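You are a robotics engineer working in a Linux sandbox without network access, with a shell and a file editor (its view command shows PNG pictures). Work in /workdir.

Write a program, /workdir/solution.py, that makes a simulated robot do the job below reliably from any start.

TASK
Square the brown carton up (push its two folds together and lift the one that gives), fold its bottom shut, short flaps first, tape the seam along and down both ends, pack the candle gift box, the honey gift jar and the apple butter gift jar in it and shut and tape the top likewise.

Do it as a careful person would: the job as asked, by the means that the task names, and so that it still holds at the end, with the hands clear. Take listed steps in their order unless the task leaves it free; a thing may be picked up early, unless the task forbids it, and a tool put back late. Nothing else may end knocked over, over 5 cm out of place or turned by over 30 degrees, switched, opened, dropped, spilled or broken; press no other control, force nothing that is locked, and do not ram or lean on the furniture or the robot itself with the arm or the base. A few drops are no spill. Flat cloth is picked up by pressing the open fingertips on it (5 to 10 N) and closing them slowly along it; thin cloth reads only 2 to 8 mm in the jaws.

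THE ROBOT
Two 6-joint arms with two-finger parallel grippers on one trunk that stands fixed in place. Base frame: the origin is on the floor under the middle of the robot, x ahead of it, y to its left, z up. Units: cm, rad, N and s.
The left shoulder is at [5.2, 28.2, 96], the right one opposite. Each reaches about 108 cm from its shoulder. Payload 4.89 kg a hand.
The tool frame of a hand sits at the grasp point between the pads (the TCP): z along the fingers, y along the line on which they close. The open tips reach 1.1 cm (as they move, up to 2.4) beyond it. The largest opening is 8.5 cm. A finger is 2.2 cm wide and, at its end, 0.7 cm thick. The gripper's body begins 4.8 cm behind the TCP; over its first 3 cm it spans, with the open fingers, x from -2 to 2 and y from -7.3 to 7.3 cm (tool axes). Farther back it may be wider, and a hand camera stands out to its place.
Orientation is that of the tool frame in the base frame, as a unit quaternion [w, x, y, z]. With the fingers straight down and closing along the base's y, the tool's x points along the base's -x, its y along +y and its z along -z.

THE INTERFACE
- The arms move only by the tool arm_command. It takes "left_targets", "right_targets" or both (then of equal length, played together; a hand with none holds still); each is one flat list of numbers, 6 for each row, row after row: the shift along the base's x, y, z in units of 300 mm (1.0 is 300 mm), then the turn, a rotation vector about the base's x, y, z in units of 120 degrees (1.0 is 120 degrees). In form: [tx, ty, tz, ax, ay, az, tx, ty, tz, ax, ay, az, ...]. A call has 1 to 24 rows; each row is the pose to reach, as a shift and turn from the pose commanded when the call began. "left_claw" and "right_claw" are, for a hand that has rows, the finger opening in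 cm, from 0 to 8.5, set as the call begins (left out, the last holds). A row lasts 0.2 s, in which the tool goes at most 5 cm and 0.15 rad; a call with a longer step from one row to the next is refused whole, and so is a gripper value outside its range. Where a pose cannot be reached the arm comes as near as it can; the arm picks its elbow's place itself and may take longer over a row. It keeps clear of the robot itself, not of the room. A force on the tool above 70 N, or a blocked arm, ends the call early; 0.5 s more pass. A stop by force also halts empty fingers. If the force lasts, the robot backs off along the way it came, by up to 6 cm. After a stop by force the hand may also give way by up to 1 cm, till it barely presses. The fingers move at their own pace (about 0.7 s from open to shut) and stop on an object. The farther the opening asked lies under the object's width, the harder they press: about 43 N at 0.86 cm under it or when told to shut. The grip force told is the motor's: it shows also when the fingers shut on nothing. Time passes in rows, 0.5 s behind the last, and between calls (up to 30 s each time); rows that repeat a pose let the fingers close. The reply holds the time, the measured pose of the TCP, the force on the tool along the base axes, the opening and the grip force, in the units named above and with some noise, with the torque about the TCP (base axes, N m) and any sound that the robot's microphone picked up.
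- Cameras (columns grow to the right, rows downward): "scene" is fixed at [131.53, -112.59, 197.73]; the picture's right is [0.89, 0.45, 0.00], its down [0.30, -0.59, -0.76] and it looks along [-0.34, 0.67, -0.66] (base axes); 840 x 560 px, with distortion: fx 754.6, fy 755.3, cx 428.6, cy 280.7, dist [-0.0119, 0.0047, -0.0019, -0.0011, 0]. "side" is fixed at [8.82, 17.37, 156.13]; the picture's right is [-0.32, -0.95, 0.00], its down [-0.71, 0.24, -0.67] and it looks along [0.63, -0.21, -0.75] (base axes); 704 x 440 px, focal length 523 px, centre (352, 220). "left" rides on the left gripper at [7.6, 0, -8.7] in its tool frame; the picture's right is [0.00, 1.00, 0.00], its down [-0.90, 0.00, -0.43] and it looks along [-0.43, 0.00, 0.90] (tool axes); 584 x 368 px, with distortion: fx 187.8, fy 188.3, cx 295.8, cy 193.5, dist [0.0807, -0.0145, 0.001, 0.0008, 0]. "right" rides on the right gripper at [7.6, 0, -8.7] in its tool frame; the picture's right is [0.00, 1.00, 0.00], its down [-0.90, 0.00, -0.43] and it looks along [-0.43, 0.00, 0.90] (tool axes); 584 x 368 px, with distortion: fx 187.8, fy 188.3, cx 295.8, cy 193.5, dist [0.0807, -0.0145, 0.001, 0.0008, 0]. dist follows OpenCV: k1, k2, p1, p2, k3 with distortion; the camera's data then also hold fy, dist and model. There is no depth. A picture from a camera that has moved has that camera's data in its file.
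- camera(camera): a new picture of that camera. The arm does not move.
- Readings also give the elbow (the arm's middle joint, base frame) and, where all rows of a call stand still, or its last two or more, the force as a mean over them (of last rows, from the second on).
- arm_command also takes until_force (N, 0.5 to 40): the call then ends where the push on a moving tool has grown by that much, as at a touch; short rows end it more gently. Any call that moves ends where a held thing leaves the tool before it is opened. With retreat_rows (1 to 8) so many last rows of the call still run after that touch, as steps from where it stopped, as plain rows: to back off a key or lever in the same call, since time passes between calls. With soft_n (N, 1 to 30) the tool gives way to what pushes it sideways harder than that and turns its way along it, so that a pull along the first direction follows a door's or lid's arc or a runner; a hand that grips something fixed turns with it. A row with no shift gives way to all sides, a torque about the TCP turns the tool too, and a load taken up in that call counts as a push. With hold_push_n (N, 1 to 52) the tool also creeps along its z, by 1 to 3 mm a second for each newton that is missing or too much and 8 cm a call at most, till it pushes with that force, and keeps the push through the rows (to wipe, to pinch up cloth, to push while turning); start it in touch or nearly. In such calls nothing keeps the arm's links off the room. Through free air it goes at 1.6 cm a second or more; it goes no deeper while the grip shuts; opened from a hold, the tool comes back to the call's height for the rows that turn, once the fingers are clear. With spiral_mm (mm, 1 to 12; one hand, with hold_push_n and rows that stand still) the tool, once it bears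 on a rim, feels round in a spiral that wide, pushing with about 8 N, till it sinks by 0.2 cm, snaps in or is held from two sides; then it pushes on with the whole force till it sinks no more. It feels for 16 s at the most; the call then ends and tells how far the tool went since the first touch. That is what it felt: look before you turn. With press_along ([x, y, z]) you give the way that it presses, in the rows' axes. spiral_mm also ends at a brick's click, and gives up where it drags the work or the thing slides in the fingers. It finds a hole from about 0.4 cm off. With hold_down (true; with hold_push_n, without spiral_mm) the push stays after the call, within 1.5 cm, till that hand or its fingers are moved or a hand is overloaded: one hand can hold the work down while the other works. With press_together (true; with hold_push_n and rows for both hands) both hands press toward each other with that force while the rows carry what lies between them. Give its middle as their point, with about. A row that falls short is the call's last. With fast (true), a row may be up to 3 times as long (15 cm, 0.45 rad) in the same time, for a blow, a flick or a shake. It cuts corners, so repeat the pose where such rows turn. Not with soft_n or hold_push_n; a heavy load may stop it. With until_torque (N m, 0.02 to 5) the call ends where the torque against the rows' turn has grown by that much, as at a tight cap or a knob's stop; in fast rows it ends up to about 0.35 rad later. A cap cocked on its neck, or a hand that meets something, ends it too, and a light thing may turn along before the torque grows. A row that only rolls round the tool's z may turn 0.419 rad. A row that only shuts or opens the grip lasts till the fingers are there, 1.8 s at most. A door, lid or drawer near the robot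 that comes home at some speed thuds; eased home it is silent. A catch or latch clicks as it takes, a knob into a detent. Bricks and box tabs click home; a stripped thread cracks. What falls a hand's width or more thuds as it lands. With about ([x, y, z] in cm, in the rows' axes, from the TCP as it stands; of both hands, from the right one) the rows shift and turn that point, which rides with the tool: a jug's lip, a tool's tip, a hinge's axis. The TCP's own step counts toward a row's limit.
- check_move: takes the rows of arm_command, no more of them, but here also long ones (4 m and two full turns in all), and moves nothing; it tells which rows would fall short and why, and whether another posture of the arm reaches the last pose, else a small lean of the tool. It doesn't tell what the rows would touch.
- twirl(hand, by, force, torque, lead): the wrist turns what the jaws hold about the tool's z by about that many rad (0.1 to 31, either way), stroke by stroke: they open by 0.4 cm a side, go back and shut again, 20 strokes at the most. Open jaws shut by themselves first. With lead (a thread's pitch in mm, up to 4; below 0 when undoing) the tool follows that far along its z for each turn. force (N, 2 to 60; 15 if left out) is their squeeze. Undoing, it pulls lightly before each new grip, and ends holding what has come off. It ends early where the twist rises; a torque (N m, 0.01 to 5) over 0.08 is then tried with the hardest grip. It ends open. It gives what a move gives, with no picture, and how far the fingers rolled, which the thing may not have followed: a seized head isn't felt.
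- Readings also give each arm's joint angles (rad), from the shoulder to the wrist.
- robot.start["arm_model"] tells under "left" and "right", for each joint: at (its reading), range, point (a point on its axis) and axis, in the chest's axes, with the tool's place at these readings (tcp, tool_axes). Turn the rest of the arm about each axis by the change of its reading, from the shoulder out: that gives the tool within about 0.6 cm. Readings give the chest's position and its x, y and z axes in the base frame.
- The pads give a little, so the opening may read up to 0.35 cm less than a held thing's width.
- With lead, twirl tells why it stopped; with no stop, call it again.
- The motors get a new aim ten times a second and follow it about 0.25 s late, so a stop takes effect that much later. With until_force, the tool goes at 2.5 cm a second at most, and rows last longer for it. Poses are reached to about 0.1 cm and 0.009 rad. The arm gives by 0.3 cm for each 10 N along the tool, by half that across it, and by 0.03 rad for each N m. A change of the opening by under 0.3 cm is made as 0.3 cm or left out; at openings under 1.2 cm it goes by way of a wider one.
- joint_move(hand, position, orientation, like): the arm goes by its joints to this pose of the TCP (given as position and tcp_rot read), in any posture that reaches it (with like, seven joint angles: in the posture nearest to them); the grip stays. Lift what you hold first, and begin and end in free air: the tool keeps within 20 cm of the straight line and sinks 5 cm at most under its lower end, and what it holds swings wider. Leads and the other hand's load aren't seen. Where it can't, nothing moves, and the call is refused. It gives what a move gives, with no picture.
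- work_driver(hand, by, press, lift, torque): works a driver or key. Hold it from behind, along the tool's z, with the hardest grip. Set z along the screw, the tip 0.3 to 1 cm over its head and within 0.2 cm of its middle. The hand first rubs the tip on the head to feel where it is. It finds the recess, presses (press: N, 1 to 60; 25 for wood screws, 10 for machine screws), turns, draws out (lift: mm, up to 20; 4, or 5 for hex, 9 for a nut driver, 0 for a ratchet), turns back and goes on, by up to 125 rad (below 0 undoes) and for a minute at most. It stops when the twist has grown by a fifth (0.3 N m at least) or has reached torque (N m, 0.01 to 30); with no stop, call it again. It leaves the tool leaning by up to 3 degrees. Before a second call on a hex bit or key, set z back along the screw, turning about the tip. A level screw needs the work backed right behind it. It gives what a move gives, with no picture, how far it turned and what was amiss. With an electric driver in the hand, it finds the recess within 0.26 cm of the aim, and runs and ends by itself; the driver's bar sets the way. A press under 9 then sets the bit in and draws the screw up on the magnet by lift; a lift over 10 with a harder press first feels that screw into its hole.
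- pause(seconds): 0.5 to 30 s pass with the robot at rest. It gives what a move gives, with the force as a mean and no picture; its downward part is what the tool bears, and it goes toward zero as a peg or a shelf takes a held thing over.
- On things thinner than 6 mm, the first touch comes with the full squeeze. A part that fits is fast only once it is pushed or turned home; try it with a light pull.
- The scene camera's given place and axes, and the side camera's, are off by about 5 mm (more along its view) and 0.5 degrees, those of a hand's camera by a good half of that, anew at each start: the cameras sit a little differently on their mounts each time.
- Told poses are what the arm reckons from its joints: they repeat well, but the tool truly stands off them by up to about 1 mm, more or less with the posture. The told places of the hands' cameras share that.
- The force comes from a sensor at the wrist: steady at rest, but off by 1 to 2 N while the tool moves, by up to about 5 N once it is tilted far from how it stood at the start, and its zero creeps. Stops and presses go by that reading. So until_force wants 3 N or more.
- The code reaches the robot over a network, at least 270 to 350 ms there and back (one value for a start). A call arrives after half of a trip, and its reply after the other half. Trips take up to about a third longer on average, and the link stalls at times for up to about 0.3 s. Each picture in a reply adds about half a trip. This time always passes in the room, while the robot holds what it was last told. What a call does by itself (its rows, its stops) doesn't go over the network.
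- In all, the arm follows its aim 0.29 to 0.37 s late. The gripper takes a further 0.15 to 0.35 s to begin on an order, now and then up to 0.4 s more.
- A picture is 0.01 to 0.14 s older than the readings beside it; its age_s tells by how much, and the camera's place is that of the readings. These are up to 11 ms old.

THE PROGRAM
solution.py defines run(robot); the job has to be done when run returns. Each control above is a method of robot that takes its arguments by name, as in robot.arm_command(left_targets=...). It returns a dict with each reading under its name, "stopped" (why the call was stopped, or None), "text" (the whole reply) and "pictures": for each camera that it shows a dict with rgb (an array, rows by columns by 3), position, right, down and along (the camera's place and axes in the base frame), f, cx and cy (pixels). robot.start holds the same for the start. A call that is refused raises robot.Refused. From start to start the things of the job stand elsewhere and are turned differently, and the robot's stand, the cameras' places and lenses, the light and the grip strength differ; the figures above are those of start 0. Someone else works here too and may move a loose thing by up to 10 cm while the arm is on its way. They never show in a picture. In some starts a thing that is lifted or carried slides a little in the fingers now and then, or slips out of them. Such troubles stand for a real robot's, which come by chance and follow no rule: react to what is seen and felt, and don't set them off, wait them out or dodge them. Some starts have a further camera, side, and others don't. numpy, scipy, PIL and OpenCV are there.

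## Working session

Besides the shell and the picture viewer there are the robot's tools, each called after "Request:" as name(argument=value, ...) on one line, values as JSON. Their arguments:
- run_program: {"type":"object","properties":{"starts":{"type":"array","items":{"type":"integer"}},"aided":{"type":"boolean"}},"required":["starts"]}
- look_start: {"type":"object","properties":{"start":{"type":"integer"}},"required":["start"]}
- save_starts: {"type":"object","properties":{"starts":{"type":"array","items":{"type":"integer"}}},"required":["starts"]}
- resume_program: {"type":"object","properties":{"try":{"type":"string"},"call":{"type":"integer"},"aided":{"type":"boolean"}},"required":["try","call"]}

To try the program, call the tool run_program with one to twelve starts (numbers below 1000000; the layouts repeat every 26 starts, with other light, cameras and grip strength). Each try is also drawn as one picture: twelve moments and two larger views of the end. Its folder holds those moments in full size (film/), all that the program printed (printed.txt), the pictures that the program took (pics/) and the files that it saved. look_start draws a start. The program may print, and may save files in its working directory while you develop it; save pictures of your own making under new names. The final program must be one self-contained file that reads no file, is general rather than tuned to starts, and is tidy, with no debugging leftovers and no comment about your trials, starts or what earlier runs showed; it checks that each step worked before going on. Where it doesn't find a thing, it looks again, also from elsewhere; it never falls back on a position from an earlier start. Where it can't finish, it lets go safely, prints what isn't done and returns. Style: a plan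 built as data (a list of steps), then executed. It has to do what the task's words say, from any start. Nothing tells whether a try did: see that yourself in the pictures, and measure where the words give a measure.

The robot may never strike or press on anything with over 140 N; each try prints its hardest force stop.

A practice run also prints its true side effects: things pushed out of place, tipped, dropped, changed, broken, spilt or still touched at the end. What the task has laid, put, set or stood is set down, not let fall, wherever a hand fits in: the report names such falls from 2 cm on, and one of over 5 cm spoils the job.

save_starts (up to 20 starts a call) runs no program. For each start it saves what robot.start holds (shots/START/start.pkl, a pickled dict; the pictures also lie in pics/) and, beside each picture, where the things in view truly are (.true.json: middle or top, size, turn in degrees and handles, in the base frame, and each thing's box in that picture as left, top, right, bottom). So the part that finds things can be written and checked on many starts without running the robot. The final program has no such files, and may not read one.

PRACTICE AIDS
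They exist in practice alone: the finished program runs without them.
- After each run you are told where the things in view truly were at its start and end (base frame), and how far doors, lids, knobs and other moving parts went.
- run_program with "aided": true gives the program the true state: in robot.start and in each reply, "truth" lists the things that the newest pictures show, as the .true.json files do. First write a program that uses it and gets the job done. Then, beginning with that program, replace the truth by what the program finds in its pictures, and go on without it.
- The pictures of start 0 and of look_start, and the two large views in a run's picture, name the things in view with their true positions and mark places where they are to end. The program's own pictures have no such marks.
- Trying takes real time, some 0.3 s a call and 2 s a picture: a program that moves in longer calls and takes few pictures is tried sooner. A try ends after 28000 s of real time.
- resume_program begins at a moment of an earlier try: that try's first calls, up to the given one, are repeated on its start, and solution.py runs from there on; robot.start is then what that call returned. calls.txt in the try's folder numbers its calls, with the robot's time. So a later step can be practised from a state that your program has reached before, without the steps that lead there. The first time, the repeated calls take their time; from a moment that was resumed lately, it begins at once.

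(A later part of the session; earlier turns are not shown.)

```bash
cd /workdir; cat src/6_poses.py src/8a_gifts.py
```

```text
# ---------------------------------------------------------------- where the hands go at the carton
# A spot is the middle of the carton's footprint. The left hand works on its -u end and its +v side.

def at_ends(spot):
    return ('left', -spot.u), ('right', spot.u)


def at_sides(spot):
    return ('left', spot.v), ('right', -spot.v)


def watch_poses(match):
    """Both hands looking at the carton from its ends, or as nearly so as the arms allow."""
    if match.kind is FLAT:
        return {hand: overlook(hand, match.spot.p + MIRROR[hand] @ vec(0, -17, 0), 30) for hand in HANDS}
    top = extent(match)[:, 2].max() - TABLE
    spot = Spot(*match.spot.p[:2], np.clip(wrap(match.spot.yaw + 65, 180), -40, 35) - 65)
    above = spot.at(z=max(top, 15) + 7)
    return {hand: within_reach(hand, Pose(above + out * 19, leaning(-out, 28))) for hand, out in at_ends(spot)}


def slide_poses(spot, way, reach):
    """Shut fingertips on the flat carton, on either side of its middle."""
    line = spot.step(yaw=way)
    return {hand: touching(line.at(z=1.3) + out * reach, UP, leaning(-out, 12), 0) for hand, out in at_ends(line)}


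def heel_pose(spot, lean, gap=0.0):
    """The left fingers at the foot of the fold that stays on the table."""
    R = leaning(spot.u, lean)
    return Pose(spot.at(-HALF_LENGTH - gap, 0, 0.05 + 2.5 * sin(lean)) - R @ vec(-1.1, 0, tip_reach(5)), R)


def fold_pose(spot, angle, press=0.0, depth=1.6):
    """The right fingers against the fold that rises, with the end walls at this angle to the table."""
    lean = float(np.interp(angle, [60, 85, 105, 115], [0, 25, 45, 55]))
    R, normal = leaning(-spot.u, -lean), spot.u * cos(lean) + UP * sin(lean)
    fold = spot.at(HALF_LENGTH + 2 * HALF_WIDTH * cos(angle), 0, BOARD + 2 * HALF_WIDTH * sin(angle))
    fold += normal * (BOARD * max(sin(angle - lean), sin(lean)) - press)
    return Pose(fold - R @ vec(-1.1, 0, tip_reach(5) - depth), R)


CLAMP_CLAWS = {'left': 6.0, 'right': 0.0}


def clamp_poses(spot, height, share, gap):
    """The hands against the end walls, part way through a quarter turn: the left one drives, the right is the pivot."""
    rolls = {'left': 45 - 90 * share, 'right': 44 - 44 * share}
    return {hand: touching(spot.at(z=height) + out * (END + gap), out,
                           frame(-out * cos(60) - spin(spot.u, rolls[hand]) @ UP * sin(60), out), CLAMP_CLAWS[hand])
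            for hand, out in at_ends(spot)}


def flap_pose(hinge, out, angle, radius, lean, opening, gap):
    """Fingertips on the outside of a flap that is folded inward by this angle."""
    along, normal = UP * cos(angle) - out * sin(angle), out * cos(angle) + UP * sin(angle)
    R = leaning(-out, lean)
    if angle < -lean:
        return Pose(hinge + along * FLAP + R @ vec(1.45 + gap, 0, 2.0 - tip_reach(opening)), R)
    return touching(hinge + along * radius + normal * (BOARD + gap), normal, R, opening)


def short_flap_poses(spot, hinge, angle, gap=0.0):
    radius = 5.5 - max(angle, 0) / 145
    return {hand: flap_pose(spot.at(z=hinge - 0.05) + out * HALF_LENGTH, out, angle, radius, 22, 3, gap)
            for hand, out in at_ends(spot)}


def long_flap_poses(spot, hinge, angle, gap=0.0):
    lean = 25 if hinge == TOP_HINGE else float(np.interp(angle, [0, 40], [12, 25]))
    radius = 5.5 - max(angle, 0) / 100
    return {hand: flap_pose(spot.at(z=hinge + 0.15) + out * HALF_WIDTH, out, angle, radius, lean, 6, gap)
            for hand, out in at_sides(spot)}


def spread_poses(spot, angle, gap=0.0):
    """Fingertips on the insides of the long top flaps, which are folded outward by this angle."""
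    poses = {}
    for (hand, out), (_, end) in zip(at_sides(spot), at_ends(spot)):
        along, normal = UP * cos(angle) + out * sin(angle), UP * sin(angle) - out * cos(angle)
        point = spot.at(z=TOP_HINGE + 0.1) + out * HALF_WIDTH + end * 4 + along * 5.8 + normal * gap
        poses[hand] = touching(point, normal, frame(-UP, out), 3)
    return poses


def straddle(spot, hinge, angle):
    """The pose and opening in which the left hand holds both long flaps at this angle, a finger on each."""
    opening = min(8.5, 2 * (HALF_WIDTH - 5.6 * sin(angle) + BOARD * cos(angle)))
    point = spot.at(-3, 0, hinge + 5.6 * cos(angle) + BOARD * sin(angle))
    return touching(point, UP, leaning(spot.u, 25), opening), opening


def pin_pose(spot, top):
    """The left fingertips on the shut carton, beside the tape and out of the gun's way."""
    return touching(spot.at(-4, 5.8, top), UP, frame(spot.u * 1.19 - spot.v * 1.43 - UP, spot.v), 0)


# The hand in the gun's frame, as it is meant to hold it.
GUN_GRIP = Pose(vec(3.5, 0, 0.4), frame(vec(1, 0, -1), vec(1, 0, 1)))


def gun_load(grip):
    """The gun as balls in the frame of the hand."""
    return [(*(vec(u, v, 0) - grip.p) @ grip.R, radius)
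            for u, v, radius in ((-4.5, 0, 2.4), (*ROLL[:2], 5.8), (18.5, -1, 3.2), (22.5, -2.8, 3.0))]


def gun_grip_pose(kind, spot, grip=GUN_GRIP):
    rest = ON_NOSE if kind is GUN_ON_NOSE else ON_PLATE
    return Pose(spot.world(rest.p + rest.R @ grip.p), spot.axes.T @ rest.R @ grip.R)


def roller_pose(spot, u, z, facing, press, lean, grip=GUN_GRIP):
    """The right hand bearing with the gun's roller on the point (u, z) of a face, allowing for how the grip gives.

    The face looks toward +u at 0 and up at 90. The gun hangs straight down at a lean of 0.
    """
    normal, along = spot.u * cos(facing) + UP * sin(facing), spot.u * sin(lean) - UP * cos(lean)
    across, lever = cross(-spot.v, along), ROLLER[0] - grip.p[0]
    give = press * (0.04 * along * (along @ normal) + 3e-4 * lever ** 2 * across * (across @ normal))
    axes = np.column_stack([along, across, -spot.v])
    origin = spot.at(u, 0, z) + normal * ROLLER_RADIUS - give - axes @ ROLLER
    return Pose(origin + axes @ grip.p, axes @ grip.R)


# How each gift is held: its width, the TCP's place on it, its radius. How it is packed: the TCP's place in the carton,
# the tool's tilt, and the least share of it that shows its colour there.
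Handling = namedtuple('Handling', 'width offset height radius place tilt shown')
HANDLING = {CANDLES.name: Handling(4.8, 2.0, 3.2, 6.5, (5.2, 2.0, 1.3), 14, 0.06),
            HONEY.name: Handling(5.35, 0.0, 5.3, 2.7, (-0.6, 3.3, 0.4), 0, 0.45),
            APPLE_BUTTER.name: Handling(5.35, 0.0, 5.3, 2.7, (-0.6, -3.3, 0.4), 0, 0.45)}
OVER_FLAPS = TOP_HINGE + FLAP + 2


def packed_pose(spot, name):
    how = HANDLING[name]
    upright = frame(-UP, -spot.v * np.sign(how.place[1]))
    return Pose(spot.at(*how.place) + UP * how.height, spin(-spot.v, how.tilt) @ upright)


# ---------------------------------------------------------------- choosing where to work

Station = namedtuple('Station', 'poses load', defaults=((),))


def squaring_stations(flat):
    spot = flat.step(-HALF_WIDTH)
    return [Station({'left': heel_pose(spot, 0, 1.5), 'right': fold_pose(spot, 0, -1.5, 0.3)}),
            Station({'left': heel_pose(spot, 38, 0.5), 'right': fold_pose(spot, 105)}),
            Station({'right': fold_pose(spot, 135)})]


def carrying_stations(flat, work):
    return [Station(clamp_poses(flat.step(-HALF_WIDTH).toward(work, share), SIDE, 0, gap))
            for share, gap in ((0, 3), (0, 0), (0.3, 0), (0.6, 0))]


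def making_stations(spot):
    clamps = (SIDE, 0, 3), (HALF_TUBE, 0, 3), (13, 0.25, 0), (16, 0.45, 0), (HALF_TUBE, 1, 3), (6, 1, 3)
    stations, gun = [Station(clamp_poses(spot, *place)) for place in clamps], gun_load(GUN_GRIP)
    for hinge, wide in ((BOTTOM_HINGE, 0), (TOP_HINGE, -55)):
        top = hinge + 0.4
        stations += [Station(short_flap_poses(spot, hinge, angle, gap)) for angle, gap in ((0, 3), (140, 0))]
        stations += [Station(lifted(long_flap_poses(spot, hinge, angle, gap), height))
                     for angle, gap, height in ((wide, 2, 0), (wide, 2, 5), (90, 0, 0))]
        stations += [Station({'left': straddle(spot, hinge, 90)[0], 'right': roller_pose(spot, *place)}, gun)
                     for place in ((END + 4, top - 6, 0, 0, 0), (3, top, 90, 0, 0))]
        stations += [Station({'left': pin_pose(spot, top), 'right': roller_pose(spot, *place)}, gun)
                     for place in ((-4, top, 90, 0, 20), (-END, top - 1, 180, 0, 56), (-END - 3, top - 6, 180, 0, 50))]
    stations += [Station(spread_poses(spot, angle)) for angle in (0, 80)]
    stations += [Station(lifted(clamp_poses(spot, height, share, 5.5), 8))
                 for height in (SIDE, HALF_TUBE) for share in (0, 1)]
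    return stations + [Station({hand: packed_pose(spot, kind.name)}) for kind in GOODS for hand in HANDS]


def carpet(spot, half_u, half_v):
    """Small balls that cover a rectangle on the table."""
    points = spot.world(block(np.linspace(-half_u, half_u, 11), np.linspace(-half_v, half_v, 8), (1,)))
    return np.column_stack([points, np.full(len(points), 0.5)])


def bodies(station):
    return [body(hand, joints(hand, pose)[0], station.load if hand == 'right' else ())[1]
            for hand, pose in station.poses.items()]


class Planner:
    """Chooses where the carton is squared and made up, and where gifts that are in the way wait meanwhile."""
    MOVABLE = ('table', 'carton', *HANDLING)

    def __init__(self, eyes, bench):
        self.eyes, self.bench = eyes, bench
        self.square = self.work = self.busy = None

    def margins(self, stations, without=MOVABLE):
        """For each station the least room: to the joints' limits, between the arms, and to what is on the table."""
        margins = []
        for station in stations:
            balls = bodies(station)
            gaps = [arm_gap(one[:ARM_BALLS], other) for one, other in itertools.permutations(balls, 2)]
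            margins.append(min(self.bench.headroom(np.vstack(balls), without), *gaps,
                               *(room(hand, pose) for hand, pose in station.poses.items())))
        return np.array(margins)

    def support(self, spot, half_u, half_v):
        return self.bench.read(self.bench.inset, spot.world(block((-half_u, half_u), (-half_v, half_v), (0,)))).min()

    def room_round(self, flat):
        return self.bench.headroom(carpet(flat, HALF_FLAT, HALF_TUBE), self.MOVABLE)

    def squaring_margins(self, flat):
        return np.append(self.margins(squaring_stations(flat) + carrying_stations(flat, self.work)),
                         [self.support(flat, HALF_FLAT + 2, 4), self.support(flat, HALF_FLAT, HALF_TUBE) + 5,
                          self.room_round(flat) + 1])

    def making_margins(self, spot):
        return np.append(self.margins(making_stations(spot)),
                         [self.support(spot, END, SIDE), self.bench.headroom(carpet(spot, END, 16), self.MOVABLE)])

    def slide_route(self, start, goal):
        """The spots through which the flat carton passes, turning on the way or at its end, and the room round it."""
        routes = [[start.toward(goal, share) for share in np.linspace(0, 1, 9)]]
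        shifted = Spot(*goal.p[:2], start.yaw)
        legs = (start, shifted), (shifted, goal)
        routes.append([first.toward(last, share) for first, last in legs for share in np.linspace(0, 1, 5)])
        rooms = [min(3.0, *map(self.room_round, route[2:])) for route in routes]
        return routes[int(np.argmax(rooms))], max(rooms)

    def best_spot(self, worth, start):
        """Starts from the best few of some spots that face the robot, on the way from the start to before its chest."""
        def improved(seed):
            change = climb(lambda state: worth(seed.step(*state)), vec(0, 0, 0), (1, 1, 3), [(-40, 40)] * 3, 4, 1)
            return seed.step(*change)

        seeds = [Spot(*start.toward(Spot(60, -5), share).p[:2], yaw)
                 for share in (0, 0.3, 0.6, 0.9) for yaw in (-45, -65, -85)]
        return max(map(improved, sorted(seeds, key=worth)[-4:]), key=worth)

    def choose(self):
        flat = self.eyes.spot(FLAT)

        def ease(margins):
            return -float((np.maximum(4 - margins, 0) ** 2).sum())

        def squaring_worth(spot):
            return (ease(np.append(self.squaring_margins(spot), self.slide_route(flat, spot)[1] + 1))
                    - 0.1 * norm(spot.p - flat.p) - 0.03 * abs(wrap(spot.yaw - flat.yaw)))

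        self.work = self.best_spot(lambda spot: ease(self.making_margins(spot)) - 0.1 * norm(spot.p - flat.p), flat)
        self.square = flat if self.squaring_margins(flat).min() >= 2 else self.best_spot(squaring_worth, flat)
        if min(self.squaring_margins(self.square).min(), self.making_margins(self.work).min()) < 0:
            raise Trouble('there is no place on the table where the arms can work on the carton')
        stations = squaring_stations(self.square) + carrying_stations(self.square, self.work)
        balls = [ball for station in stations + making_stations(self.work) for ball in bodies(station)]
        balls += [carpet(spot, HALF_FLAT, HALF_TUBE) for spot in self.slide_route(flat, self.square)[0]]
        balls += [carpet(self.square.step(-HALF_WIDTH).toward(self.work, share), END + 4, 16) for share in (0, 0.5, 1)]
        balls = np.vstack(balls)
        self.busy = balls[balls[:, 2] - balls[:, 3] < TABLE + 12]

    def elbow_room(self, places, radius):
        """The room between gifts at these places and all that moves while the carton is made up."""
        beside = np.linalg.norm(places[:, None, :2] - self.busy[None, :, :2], axis=2) - radius
        above = self.busy[:, 2] - TABLE - JAR_HEIGHT
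        return (np.hypot(np.maximum(beside, 0), np.maximum(above, 0)) - self.busy[:, 3]).min(axis=1)

    def in_the_way(self, kind):
        return self.elbow_room(self.eyes.spot(kind).p[None], HANDLING[kind.name].radius)[0] < 2.5

    def parkings(self, kind, hand, off_the_way=4.5):
        """The free places that are this far out of the way and within the hand's reach, the nearest first."""
        radius, heights = HANDLING[kind.name].radius, self.bench.heights(('table', kind.name))
        free = (self.bench.inset > radius + 3) & (depth_inside(heights <= 0) > radius + 7)
        places = Bench.CELLS[::2, ::2][free[::2, ::2]]
        places = places[self.elbow_room(places, radius) > off_the_way]
        for place in sorted(places, key=lambda place: norm(place - self.eyes.spot(kind).p)):
            grasp = Pose(place + UP * 4, leaning(outward(hand, place), 0))
            if self.margins([Station({hand: grasp})], ('table', kind.name))[0] > 3:
                yield place


# ---------------------------------------------------------------- handling the gifts

# How a hand may lean at a gift where it has no room to stand upright.
LEANS = (0, 15, -15, 30, -30)
# Ways to turn a lying jar up: the side of the hand's camera, the hand's lean toward the lid, and the turn.
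UPENDINGS = ((1, 35, 90), (1, 20, 82), (1, 5, 67), (-1, 50, 90), (-1, 30, 70), (1, 0, 0), (-1, 0, 0))


def jar_pose(spot, side, lean, turn):
    """The hand on a jar that rests on the table with its lid raised by this turn."""
    R = leaning(-spot.u, lean - turn)
    middle = spot.at(z=JAR_RADIUS * cos(turn) + JAR_HEIGHT / 2 * sin(turn))
    return Pose(middle - 0.6 * R[:, 2], R if side > 0 else camera_over(R))


def misplaced(kind, spot, lies):
    """Whether a gift that lies there in the carton is in the way of the other gifts or of a short flap."""
    u, v = spot.local(lies.p)[:2] - HANDLING[kind.name].place[:2]
    return u < -0.7 if kind is CANDLES else abs(u) > 1.5 or (-v if kind is HONEY else v) > 0.9


class Gifts:
    """Moves gifts out of the way, and packs them."""

    def __init__(self, arms, eyes, planner, carton):
        self.arms, self.eyes, self.planner, self.carton = arms, eyes, planner, carton
        self.lean = 0

    def grasps(self, kind, spot, lean):
        how = HANDLING[kind.name]
        ways = [heading(spot.yaw + turn) for turn in range(0, 360, kind.period or 20)]
        return [Pose(spot.at(z=how.height) - way * how.offset, leaning(-way, lean)) for way in ways]

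    def ease(self, hand, kind, pose):
        """The room that a hand has at a grasp, with a slight liking for its camera on the robot's side."""
        stations = [Station({hand: pose}), Station({hand: moved(pose, UP * 10)})]
        margins = self.planner.margins(stations, ('table', kind.name))
        return min(margins.min(), 5.0) - 0.5 * pose.R[:, 0] @ outward(hand, pose.p)

    def best_grasp(self, hand, kind, spot, lean):
        return max(self.grasps(kind, spot, lean), key=partial(self.ease, hand, kind))

    def ease_at(self, hand, kind, spot, lean):
        return self.ease(hand, kind, self.best_grasp(hand, kind, spot, lean))

    def access(self, hand, kind, spot):
        """How well a hand gets at a gift, and at which lean. It leans only to gain room that it lacks."""
        return max((min(self.ease_at(hand, kind, spot, lean), 1.5) - abs(lean) / 30, lean) for lean in LEANS)

    def hands_for(self, kind):
        """The hands that can take a gift where it is; the left one first, unless it is short of room."""
        eases = {hand: self.access(hand, kind, self.eyes.spot(kind))[0] for hand in HANDS}
        if max(eases.values()) < -2:
            raise Trouble(f'no hand can get at the {kind.name}')
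        return sorted((hand for hand in HANDS if eases[hand] >= -2), key=lambda hand: -eases[hand])

    def look_before_grasp(self, hand, kind, match):
        self.lean = self.access(hand, kind, match.spot)[1]
        return self.eyes.look_from({hand: moved(self.best_grasp(hand, kind, match.spot, self.lean), UP * 10)})

    def pick(self, hand, kind):
        """Takes a gift from above."""
        arms, how, before = self.arms, HANDLING[kind.name], self.eyes.spot(kind)
        arms.travel({other: aside(other) for other in HANDS if other != hand})
        spot = self.eyes.inspect(partial(self.look_before_grasp, hand, kind), kind, tolerance=2.0).spot
        if not spot.near(before, 1.5, 15) and self.access(hand, kind, spot)[0] < 0:
            raise Trouble(f'the {kind.name} has moved to where the {hand} hand has no room')
        grasp = max(self.grasps(kind, spot, self.lean), key=lambda pose: np.sum(pose.R * arms.aim[hand].R))
        arms.move({hand: moved(grasp, UP * 7)})
        for height in (3, 0):
            arms.approach({hand: moved(grasp, UP * height)})
            near = fit(self.eyes.take(hand), kind, spot, stride=1.0)
            if near.score <= 0 or not near.spot.near(spot, 1.2, 15):
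                raise Trouble(f'the {kind.name} is no longer under the hand')
        load = [(*(spot.at(sign * (how.radius - 2.7), 0, 2.7) - grasp.p) @ grasp.R, 3.0) for sign in (-1, 1)]
        arms.grip(hand, kind, how.width - 0.45, how.width, load)
        arms.lift(hand, 3)

    def set_down(self, hand, kind, pose, height):
        self.arms.travel({hand: moved(pose, UP * height)})
        self.lower(hand, kind, pose, height)

    def lower(self, hand, kind, pose, height):
        """Lowers a gift until it stands, lets go only then, and rises again."""
        arms = self.arms
        if not arms.move({hand: moved(pose, -UP * 1.5)}, step=0.5, until=4.0) or arms.aim[hand].p[2] > pose.p[2] + 2.4:
            raise Trouble(f'the {kind.name} did not come to stand')
        arms.release(hand, HANDLING[kind.name].width + 0.9)
        arms.move({hand: moved(pose, UP * max(height, 9))}, step=2.0)

    def put_on_table(self, hand, kind, place, yaws=range(0, 180, 30)):
        spots = [Spot(*place[:2], yaw) for yaw in (yaws if kind.period else [0])]
        spot = max(spots, key=partial(self.ease_at, hand, kind, lean=self.lean))
        self.set_down(hand, kind, self.best_grasp(hand, kind, spot, self.lean), 3)
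        self.eyes.expect(kind, spot)

    def put_down_held(self):
        for hand, kind in self.arms.held.items():
            if kind and kind.name in HANDLING:
                self.put_on_table(hand, kind, next(self.planner.parkings(kind, hand), self.eyes.spot(kind).p))

    def pick_upright(self, kind):
        """Takes a gift with an upright hand and tells which. A hand that has to lean first moves it to a free place."""
        for _ in range(3):
            hand = self.hands_for(kind)[0]
            self.pick(hand, kind)
            if not self.lean:
                return hand
            self.put_on_table(hand, kind, next(self.planner.parkings(kind, hand, -math.inf), self.eyes.spot(kind).p))
        raise Trouble(f'there is no room to take the {kind.name} with an upright hand')

    def stand_up(self, kind, spot):
        """Takes a jar that lies on its side and sets it on a free place, turned up as far as there is room for."""
        def ease(hand, pose):
            stations = [Station({hand: pose}), Station({hand: moved(pose, UP * 4 - pose.R[:, 2] * 5)})]
            over_table = self.planner.margins(stations, (kind.name,))[0]
            return min(*self.planner.margins(stations, ('table', kind.name)), 2.0, 4 * over_table)

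        def worth(choice):
            hand, (side, lean, turn) = choice
            return 2 * ease(hand, jar_pose(spot, side, lean, 0)) + turn / 90

        arms, width = self.arms, HANDLING[kind.name].width
        hand, (side, lean, turn) = max(itertools.product(HANDS, UPENDINGS), key=worth)
        taken, place = jar_pose(spot, side, lean, 0), next(self.planner.parkings(kind, hand), None)
        if ease(hand, taken) < -1 or place is None:
            raise Trouble(f'there is no room to stand the {kind.name} up')
        stood = max((jar_pose(Spot(*place[:2], yaw), side, lean, turn) for yaw in range(0, 360, 20)),
                    key=lambda pose: ease(hand, pose) + 0.1 * room(hand, pose))
        arms.travel({hand: moved(taken, UP * 4 - taken.R[:, 2] * 5)}, {hand: 8.5})
        arms.approach({hand: taken})
        arms.grip(hand, kind, width - 0.6, width, [(0, 0, 0.6, 4.0)])
        arms.lift(hand, 4)
        self.set_down(hand, kind, stood, 3)
        self.eyes.expect(kind, Spot(*place[:2]))
        arms.lose(hand, kind)

    def recover(self, kind):
        """Finds a gift that a hand has lost, sees how it lies, and stands it up if it is a jar on its side."""
        eyes, kinds = self.eyes, landings(kind)
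        for _ in range(3) if kind.name in self.arms.lost else ():
            eyes.hunt(*kinds)
            hand, match = self.hands_for(kind)[0], eyes.known[kind.name]
            views = eyes.look_over(hand, match.spot.p, 22) + self.look_before_grasp(hand, kind, match)
            if not eyes.seek(views, *kinds):
                raise Trouble(f'the {kind.name} is not to be seen where it fell')
            if eyes.known[kind.name].kind is kind:
                return
            self.stand_up(kind, lid_end(views, kind, eyes.spot(kind)))

    def set_aside(self, kind):
        for hand in self.hands_for(kind):
            place = next(self.planner.parkings(kind, hand), None)
            if place is not None:
                self.pick(hand, kind)
                self.put_on_table(hand, kind, place)
                if not self.eyes.inspect_from(hand, self.arms.aim[hand], kind).near(Spot(*place[:2]), 2.5):
                    raise Trouble(f'the {kind.name} is not where it was put')
                return
        raise Trouble(f'there is no free place for the {kind.name}')

    def clear_the_way(self):
        """Sets aside the gifts that stand where the carton and the hands will be."""
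        for kind in sorted(GOODS, key=lambda kind: -norm(self.eyes.spot(kind).p - self.planner.work.p)):
            self.recover(kind)
            if self.planner.in_the_way(kind):
                self.set_aside(kind)

    def look_inside(self, hand, kind, spot):
        """Where a gift lies in the carton; None if it is not in there."""
        views = self.eyes.look_from({hand: moved(packed_pose(spot, kind.name), UP * OVER_FLAPS)})
        floor = self.eyes.bench.footprint(spot.world(block((-9.5, 9.5), (-6, 6), (0,))))
        match = search(views, kind._replace(least=HANDLING[kind.name].shown), floor, spot.yaw + 90)
        return match.spot if match.sound else None

    def reseat(self, hand, kind, spot, lies):
        """Lifts a gift that lies off its place in the carton, and sets it down where it belongs."""
        arms, how, pose = self.arms, HANDLING[kind.name], packed_pose(spot, kind.name)
        yaw = spot.yaw + (wrap(lies.yaw - spot.yaw - 90, kind.period) if kind.period else 0)
        grasp = packed_pose(Spot(*lies.p[:2], yaw).step(-how.place[0], how.offset - how.place[1]), kind.name)
        arms.move({hand: moved(grasp, UP * OVER_FLAPS)}, claws={hand: how.width + 1.4})
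        arms.approach({hand: moved(grasp, -UP * 0.3)})
        arms.grip(hand, kind, how.width - 0.45, how.width, ())
        arms.move({hand: moved(grasp, UP * 2)}, {hand: moved(pose, UP * 2)}, step=0.6)
        self.lower(hand, kind, pose, OVER_FLAPS)

    def pack(self, kind):
        spot, hand = self.carton.settle(UPRIGHT).spot, self.hands_for(kind)[0]
        if not self.eyes.astray(kind) or not self.look_inside(hand, kind, spot):
            self.recover(kind)
            hand = self.pick_upright(kind)
            self.set_down(hand, kind, packed_pose(spot, kind.name), OVER_FLAPS)
            spot = self.carton.settle(UPRIGHT).spot
        lies = self.look_inside(hand, kind, spot)
        if lies and misplaced(kind, spot, lies):
            self.reseat(hand, kind, spot, lies)
            lies = self.look_inside(hand, kind, spot)
        if not lies:
            raise Trouble(f'the {kind.name} is not to be seen in the carton')
```

```bash
cd /workdir; ls runs | tail -8; ls runs/096*/ | head; ls runs/096*/pics | tail -5; cat tmp/t43.py; sed -n 1,110p src/3_sight.py
```

```text
092_start169
092_start186
092_start195
093_start135
094_start135
095_start135
096_start135
097_start135
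calls.txt
film
film.png
forces.txt
log.txt
pics
printed.txt
solution.py
state_186.pkl
truth.jsonl
986_right.png
997_right.json
997_right.png
999_right.json
999_right.png
import sys,pickle,glob,time,importlib,numpy as np
import sol,sol_old
class R:
    def __init__(s,d): s.start=d
D=pickle.load(open('/workdir/shots/0/start.pkl','rb'))
def load(m,f):
    j=m.Job(R(D)); ks=[k for k in vars(m).values() if isinstance(k,m.Kind)]
    d=pickle.load(open(f,'rb')); P=lambda t:t and m.Spot(*t)
    j.bench.__dict__.update(d['bench'])
    for n,(k,s,e) in d['known'].items():
        kk=ks[k] if ks[k].name==n else [x for x in ks if x.name==n][0]
        j.eyes.known[n]=m.Match(kk,P(s),e,0,False)
    j.planner.square,j.planner.work,j.planner.busy=P(d['plan'][0]),P(d['plan'][1]),d['plan'][2]
    return j
states={}
for f in sorted(glob.glob('../runs/0[6-9]*/state_*.pkl')):
    if pickle.load(open(f,'rb'))['what']=='tape the bottom' and int(f.split('_')[-1][:-4])<200: states[int(f.split('start')[1].split('/')[0])%26]=f
def sim(m,f,ki,s):
    j=load(m,f); g=j.gun; k=m.GUNS[ki]; s=m.Spot(*s); n=0; cut=0
    for i in range(12):
        j.eyes.expect(k,s); ease=g.ease(k,s)
        if k in (m.GUN,m.GUN_ON_NOSE) and ease>1: return 'ok%d%s'%(n,'!'*cut)
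        if k is m.GUN_PLATE_UP and ease>1: k=m.GUN
        elif k in (m.GUN_ON_EDGE,m.GUN_ON_NOSE) and g.ease(m.GUN_ON_EDGE,s)>1: k=m.GUN; s=s.step(0,-9)
        else:
            b=g.best_drag(k,s)
            if not b: return 'FAR%d'%n
            n+=1; last=b[1] if isinstance(b[1],m.Pose) else m.moved(b[0],b[1])
            path=m.between(b[0],last,10); bad=[i for i,p in enumerate(path) if m.room('right',p)<-0.35]
            if bad: cut+=1; s=s.toward(b[2],bad[0]/10)
            else: s=b[2]
    return 'LOOP'
if __name__=='__main__':
  if sys.argv[1]=='init':
    for L,f in sorted(states.items()):
        j=load(sol,f); s=j.eyes.spot(sol.GUN); t=(*s.p[:2],s.yaw)
        ds=[m.Job and load(m,f).gun.best_drag(m.GUN,m.Spot(*t)) for m in (sol_old,sol)] if j.gun.ease(sol.GUN,s)<=1 else []
        if ds: print(L,np.round(t),sim(sol_old,f,0,t),sim(sol,f,0,t),[np.round((*d[2].p[:2],d[2].yaw)) if d else None for d in ds],flush=True)
    print(sorted(states))
  else:
    rng=np.random.default_rng(int(sys.argv[1])); n=0
    while n<int(sys.argv[2]):
        L=rng.choice(list(states)); f=states[L]; j=load(sol,f); p=j.planner; b=j.bench; b.note(sol.GUN.name,None)
        s=p.work.step(rng.uniform(5,55),rng.uniform(-12,30),rng.uniform(0,360)); ki=rng.choice([0,0,0,1,2])
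        if p.support(s.step(8),12,3)>1 and b.headroom(sol.carpet(s.step(9),15,5),('table',))>0 and j.gun.ease(sol.GUNS[ki],s)<=1:
            n+=1; t=(*s.p[:2],s.yaw); print(L,ki,np.round(t),sim(sol_old,f,ki,t),sim(sol,f,ki,t),flush=True)
# ---------------------------------------------------------------- seeing

TABLE_COLOUR = vec(103, 114, 135)
Part = namedtuple('Part', 'look points')
Kind = namedtuple('Kind', 'name shape period least extras bounds', defaults=((), ()))
Match = namedtuple('Match', 'kind spot extras score sound')

# How much a pixel of each colour speaks for or against its belonging to a thing.
LOOKS = {
    'carton': {'card': 1, 'amber': 1, 'table': -1},
    'candles': {'green': 1, 'table': -1, 'amber': -0.5, 'red': -0.5},
    'label': {'pale': 1, 'table': -1},
    'honey': {'amber': 1, 'gleam': 1, 'table': -1, 'green': -0.5},
    'apple butter': {'red': 1, 'table': -1, 'green': -0.5, 'card': -0.3},
    'red plastic': {'red': 1, 'table': -1, 'card': -0.5, 'amber': -0.3},
    'tape': {'amber': 1, 'table': -0.5, 'card': -0.5, 'red': 0.3},
    'held tape': {'amber': 1, 'table': -0.5, 'card': -0.3, 'red': -0.3},
    'shaded tape': {'amber': 1, 'card': 0.4, 'table': -1},
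}


def colour_classes(rgb):
    """For each colour that matters, how surely each pixel has it. The table top serves as the white balance."""
    pixels = rgb.astype(np.float32) + 4
    sample = pixels[::4, ::4].reshape(-1, 3)
    sample = sample[(sample[:, 2] > 1.1 * sample[:, 0]) & (sample[:, 1] > 40) & (sample[:, 1] < 215)]
    if len(sample) > 300:
        gain = TABLE_COLOUR / np.median(sample, axis=0)
        pixels *= np.clip(gain / gain[1], 0.9, 1.1).astype(np.float32)
    r, b = np.log(pixels[..., 0] / pixels[..., 1]), np.log(pixels[..., 2] / pixels[..., 1])
    lit = ramp(pixels.max(axis=2), 25, 50)
    red = ramp(r + 0.5 * np.minimum(b, 0), 0.22, 0.42) * lit
    amber = ramp(-b, 0.48, 0.64) * ramp(r, -0.08, -0.02) * (1 - red) * lit
    return {'red': red, 'amber': amber,
            'card': ramp(r - b, 0.2, 0.42) * ramp(r, 0.05, 0.13) * np.clip(1 - red - amber, 0, 1) * lit,
            'green': ramp(-r, 0.06, 0.16) * ramp(-b, -0.02, 0.1) * lit,
            'table': ramp(b - r, 0.0, 0.18) * ramp(b, 0.02, 0.08) * ramp(r, -0.27, -0.21) * ramp(-r, -0.08, 0.0) * lit,
            'pale': ramp(pixels.min(axis=2), 120, 160) * ramp(r - b, 0.0, 0.06) * ramp(b - r, -0.4, -0.3),
            'gleam': ramp(pixels[..., :2].min(axis=2), 205, 235) * ramp(-b, 0.12, 0.25) * (1 - amber),
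            'blueness': b, 'light': pixels.mean(axis=2)}


class View:
    """A picture, freed of its lens's distortion and sorted into colours."""

    def __init__(self, picture, bench, trust=1.0):
        self.eye, self.bench, self.trust = vec(*picture['position']), bench, trust
        self.axes = np.array([picture['right'], picture['down'], picture['along']], float)
        self.focal, self.centre = vec(picture['f'], picture.get('fy', picture['f'])), vec(picture['cx'], picture['cy'])
        lens = np.array([[self.focal[0], 0, self.centre[0]], [0, self.focal[1], self.centre[1]], [0, 0, 1]])
        rgb = cv2.undistort(np.ascontiguousarray(picture['rgb']), lens, vec(*picture.get('dist', [0] * 5)))
        self.colours, self.size, self.evidences = colour_classes(rgb), vec(*rgb.shape[1::-1]), {}

    def blanked(self, things):
        """The view without the colours of the pixels that these things cover."""
        shown = np.ones(self.colours['light'].shape, np.uint8)
        for pixels in map(self.project, things):
            pixels = pixels[np.abs(pixels).max(axis=1) < 3000]
            if len(pixels):
                cv2.fillConvexPoly(shown, cv2.convexHull(pixels.astype(np.int32)), 0)
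        view = copy.copy(self)
        view.colours, view.evidences = {name: layer * shown for name, layer in self.colours.items()}, {}
        return view

    def project(self, points):
        """Pixel places of points; those behind the camera land far outside the picture."""
        seen = (points - self.eye) @ self.axes.T
        depth = seen[..., 2:]
        return np.where(depth > 1, seen[..., :2] / np.maximum(depth, 1) * self.focal + self.centre, -1e5)

    def on_level(self, pixels, z):
        """Where the rays through pixels meet a level plane; those that never do land far away."""
        rays = ((pixels - self.centre) / self.focal) @ self.axes[:2] + self.axes[2]
        return self.eye + rays * ((z - self.eye[2]) / np.minimum(rays[..., 2:], -1e-3))

    def sample(self, layer, points):
        """A layer of the picture, read at a grid of points."""
        pixels = self.project(points).astype(np.float32)
        return cv2.remap(layer, pixels[..., 0], pixels[..., 1], cv2.INTER_LINEAR)

    def evidence(self, look):
        """Each pixel's vote. Brown counts for the carton only where the table, not the floor, lies behind it."""
        if look not in self.evidences:
            votes = sum(weight * self.colours[colour] for colour, weight in LOOKS[look].items())
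            if look == 'carton':
                pixels = np.dstack(np.meshgrid(np.arange(self.size[0]), np.arange(self.size[1])))
                before_table = self.bench.read(self.bench.plain, self.on_level(pixels, TABLE))
                votes = np.where(before_table, votes, np.minimum(votes, 0))
            self.evidences[look] = votes.astype(np.float32)
        return self.evidences[look]

    def outline(self, parts, border=2):
        """For each look of a shape: the pixels that it covers, and the votes there."""
        parts = [part for part in parts if part.look in LOOKS]
        corners = [self.project(part.points) for part in parts]
        if min(c.min() for c in corners) < -3000 or max(c.max() for c in corners) > 3000:
            return []
        low = np.maximum(np.vstack(corners).min(axis=0) - border, 0).astype(int)
        high = np.minimum(np.vstack(corners).max(axis=0) + border + 1, self.size).astype(int)
        if (high - low).min() < 4:
            return []
        masks = {}
        for part, points in zip(parts, corners):
            mask = masks.setdefault(part.look, np.zeros((high - low)[::-1], np.uint8))
            hull = cv2.convexHull(np.round((points - low) * 16).astype(np.int32))
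            cv2.fillConvexPoly(mask, hull, 255, cv2.LINE_AA, 4)
        return [(mask.astype(np.float32) / 255, self.evidence(look)[low[1]:high[1], low[0]:high[0]])
                for look, mask in masks.items()]
```

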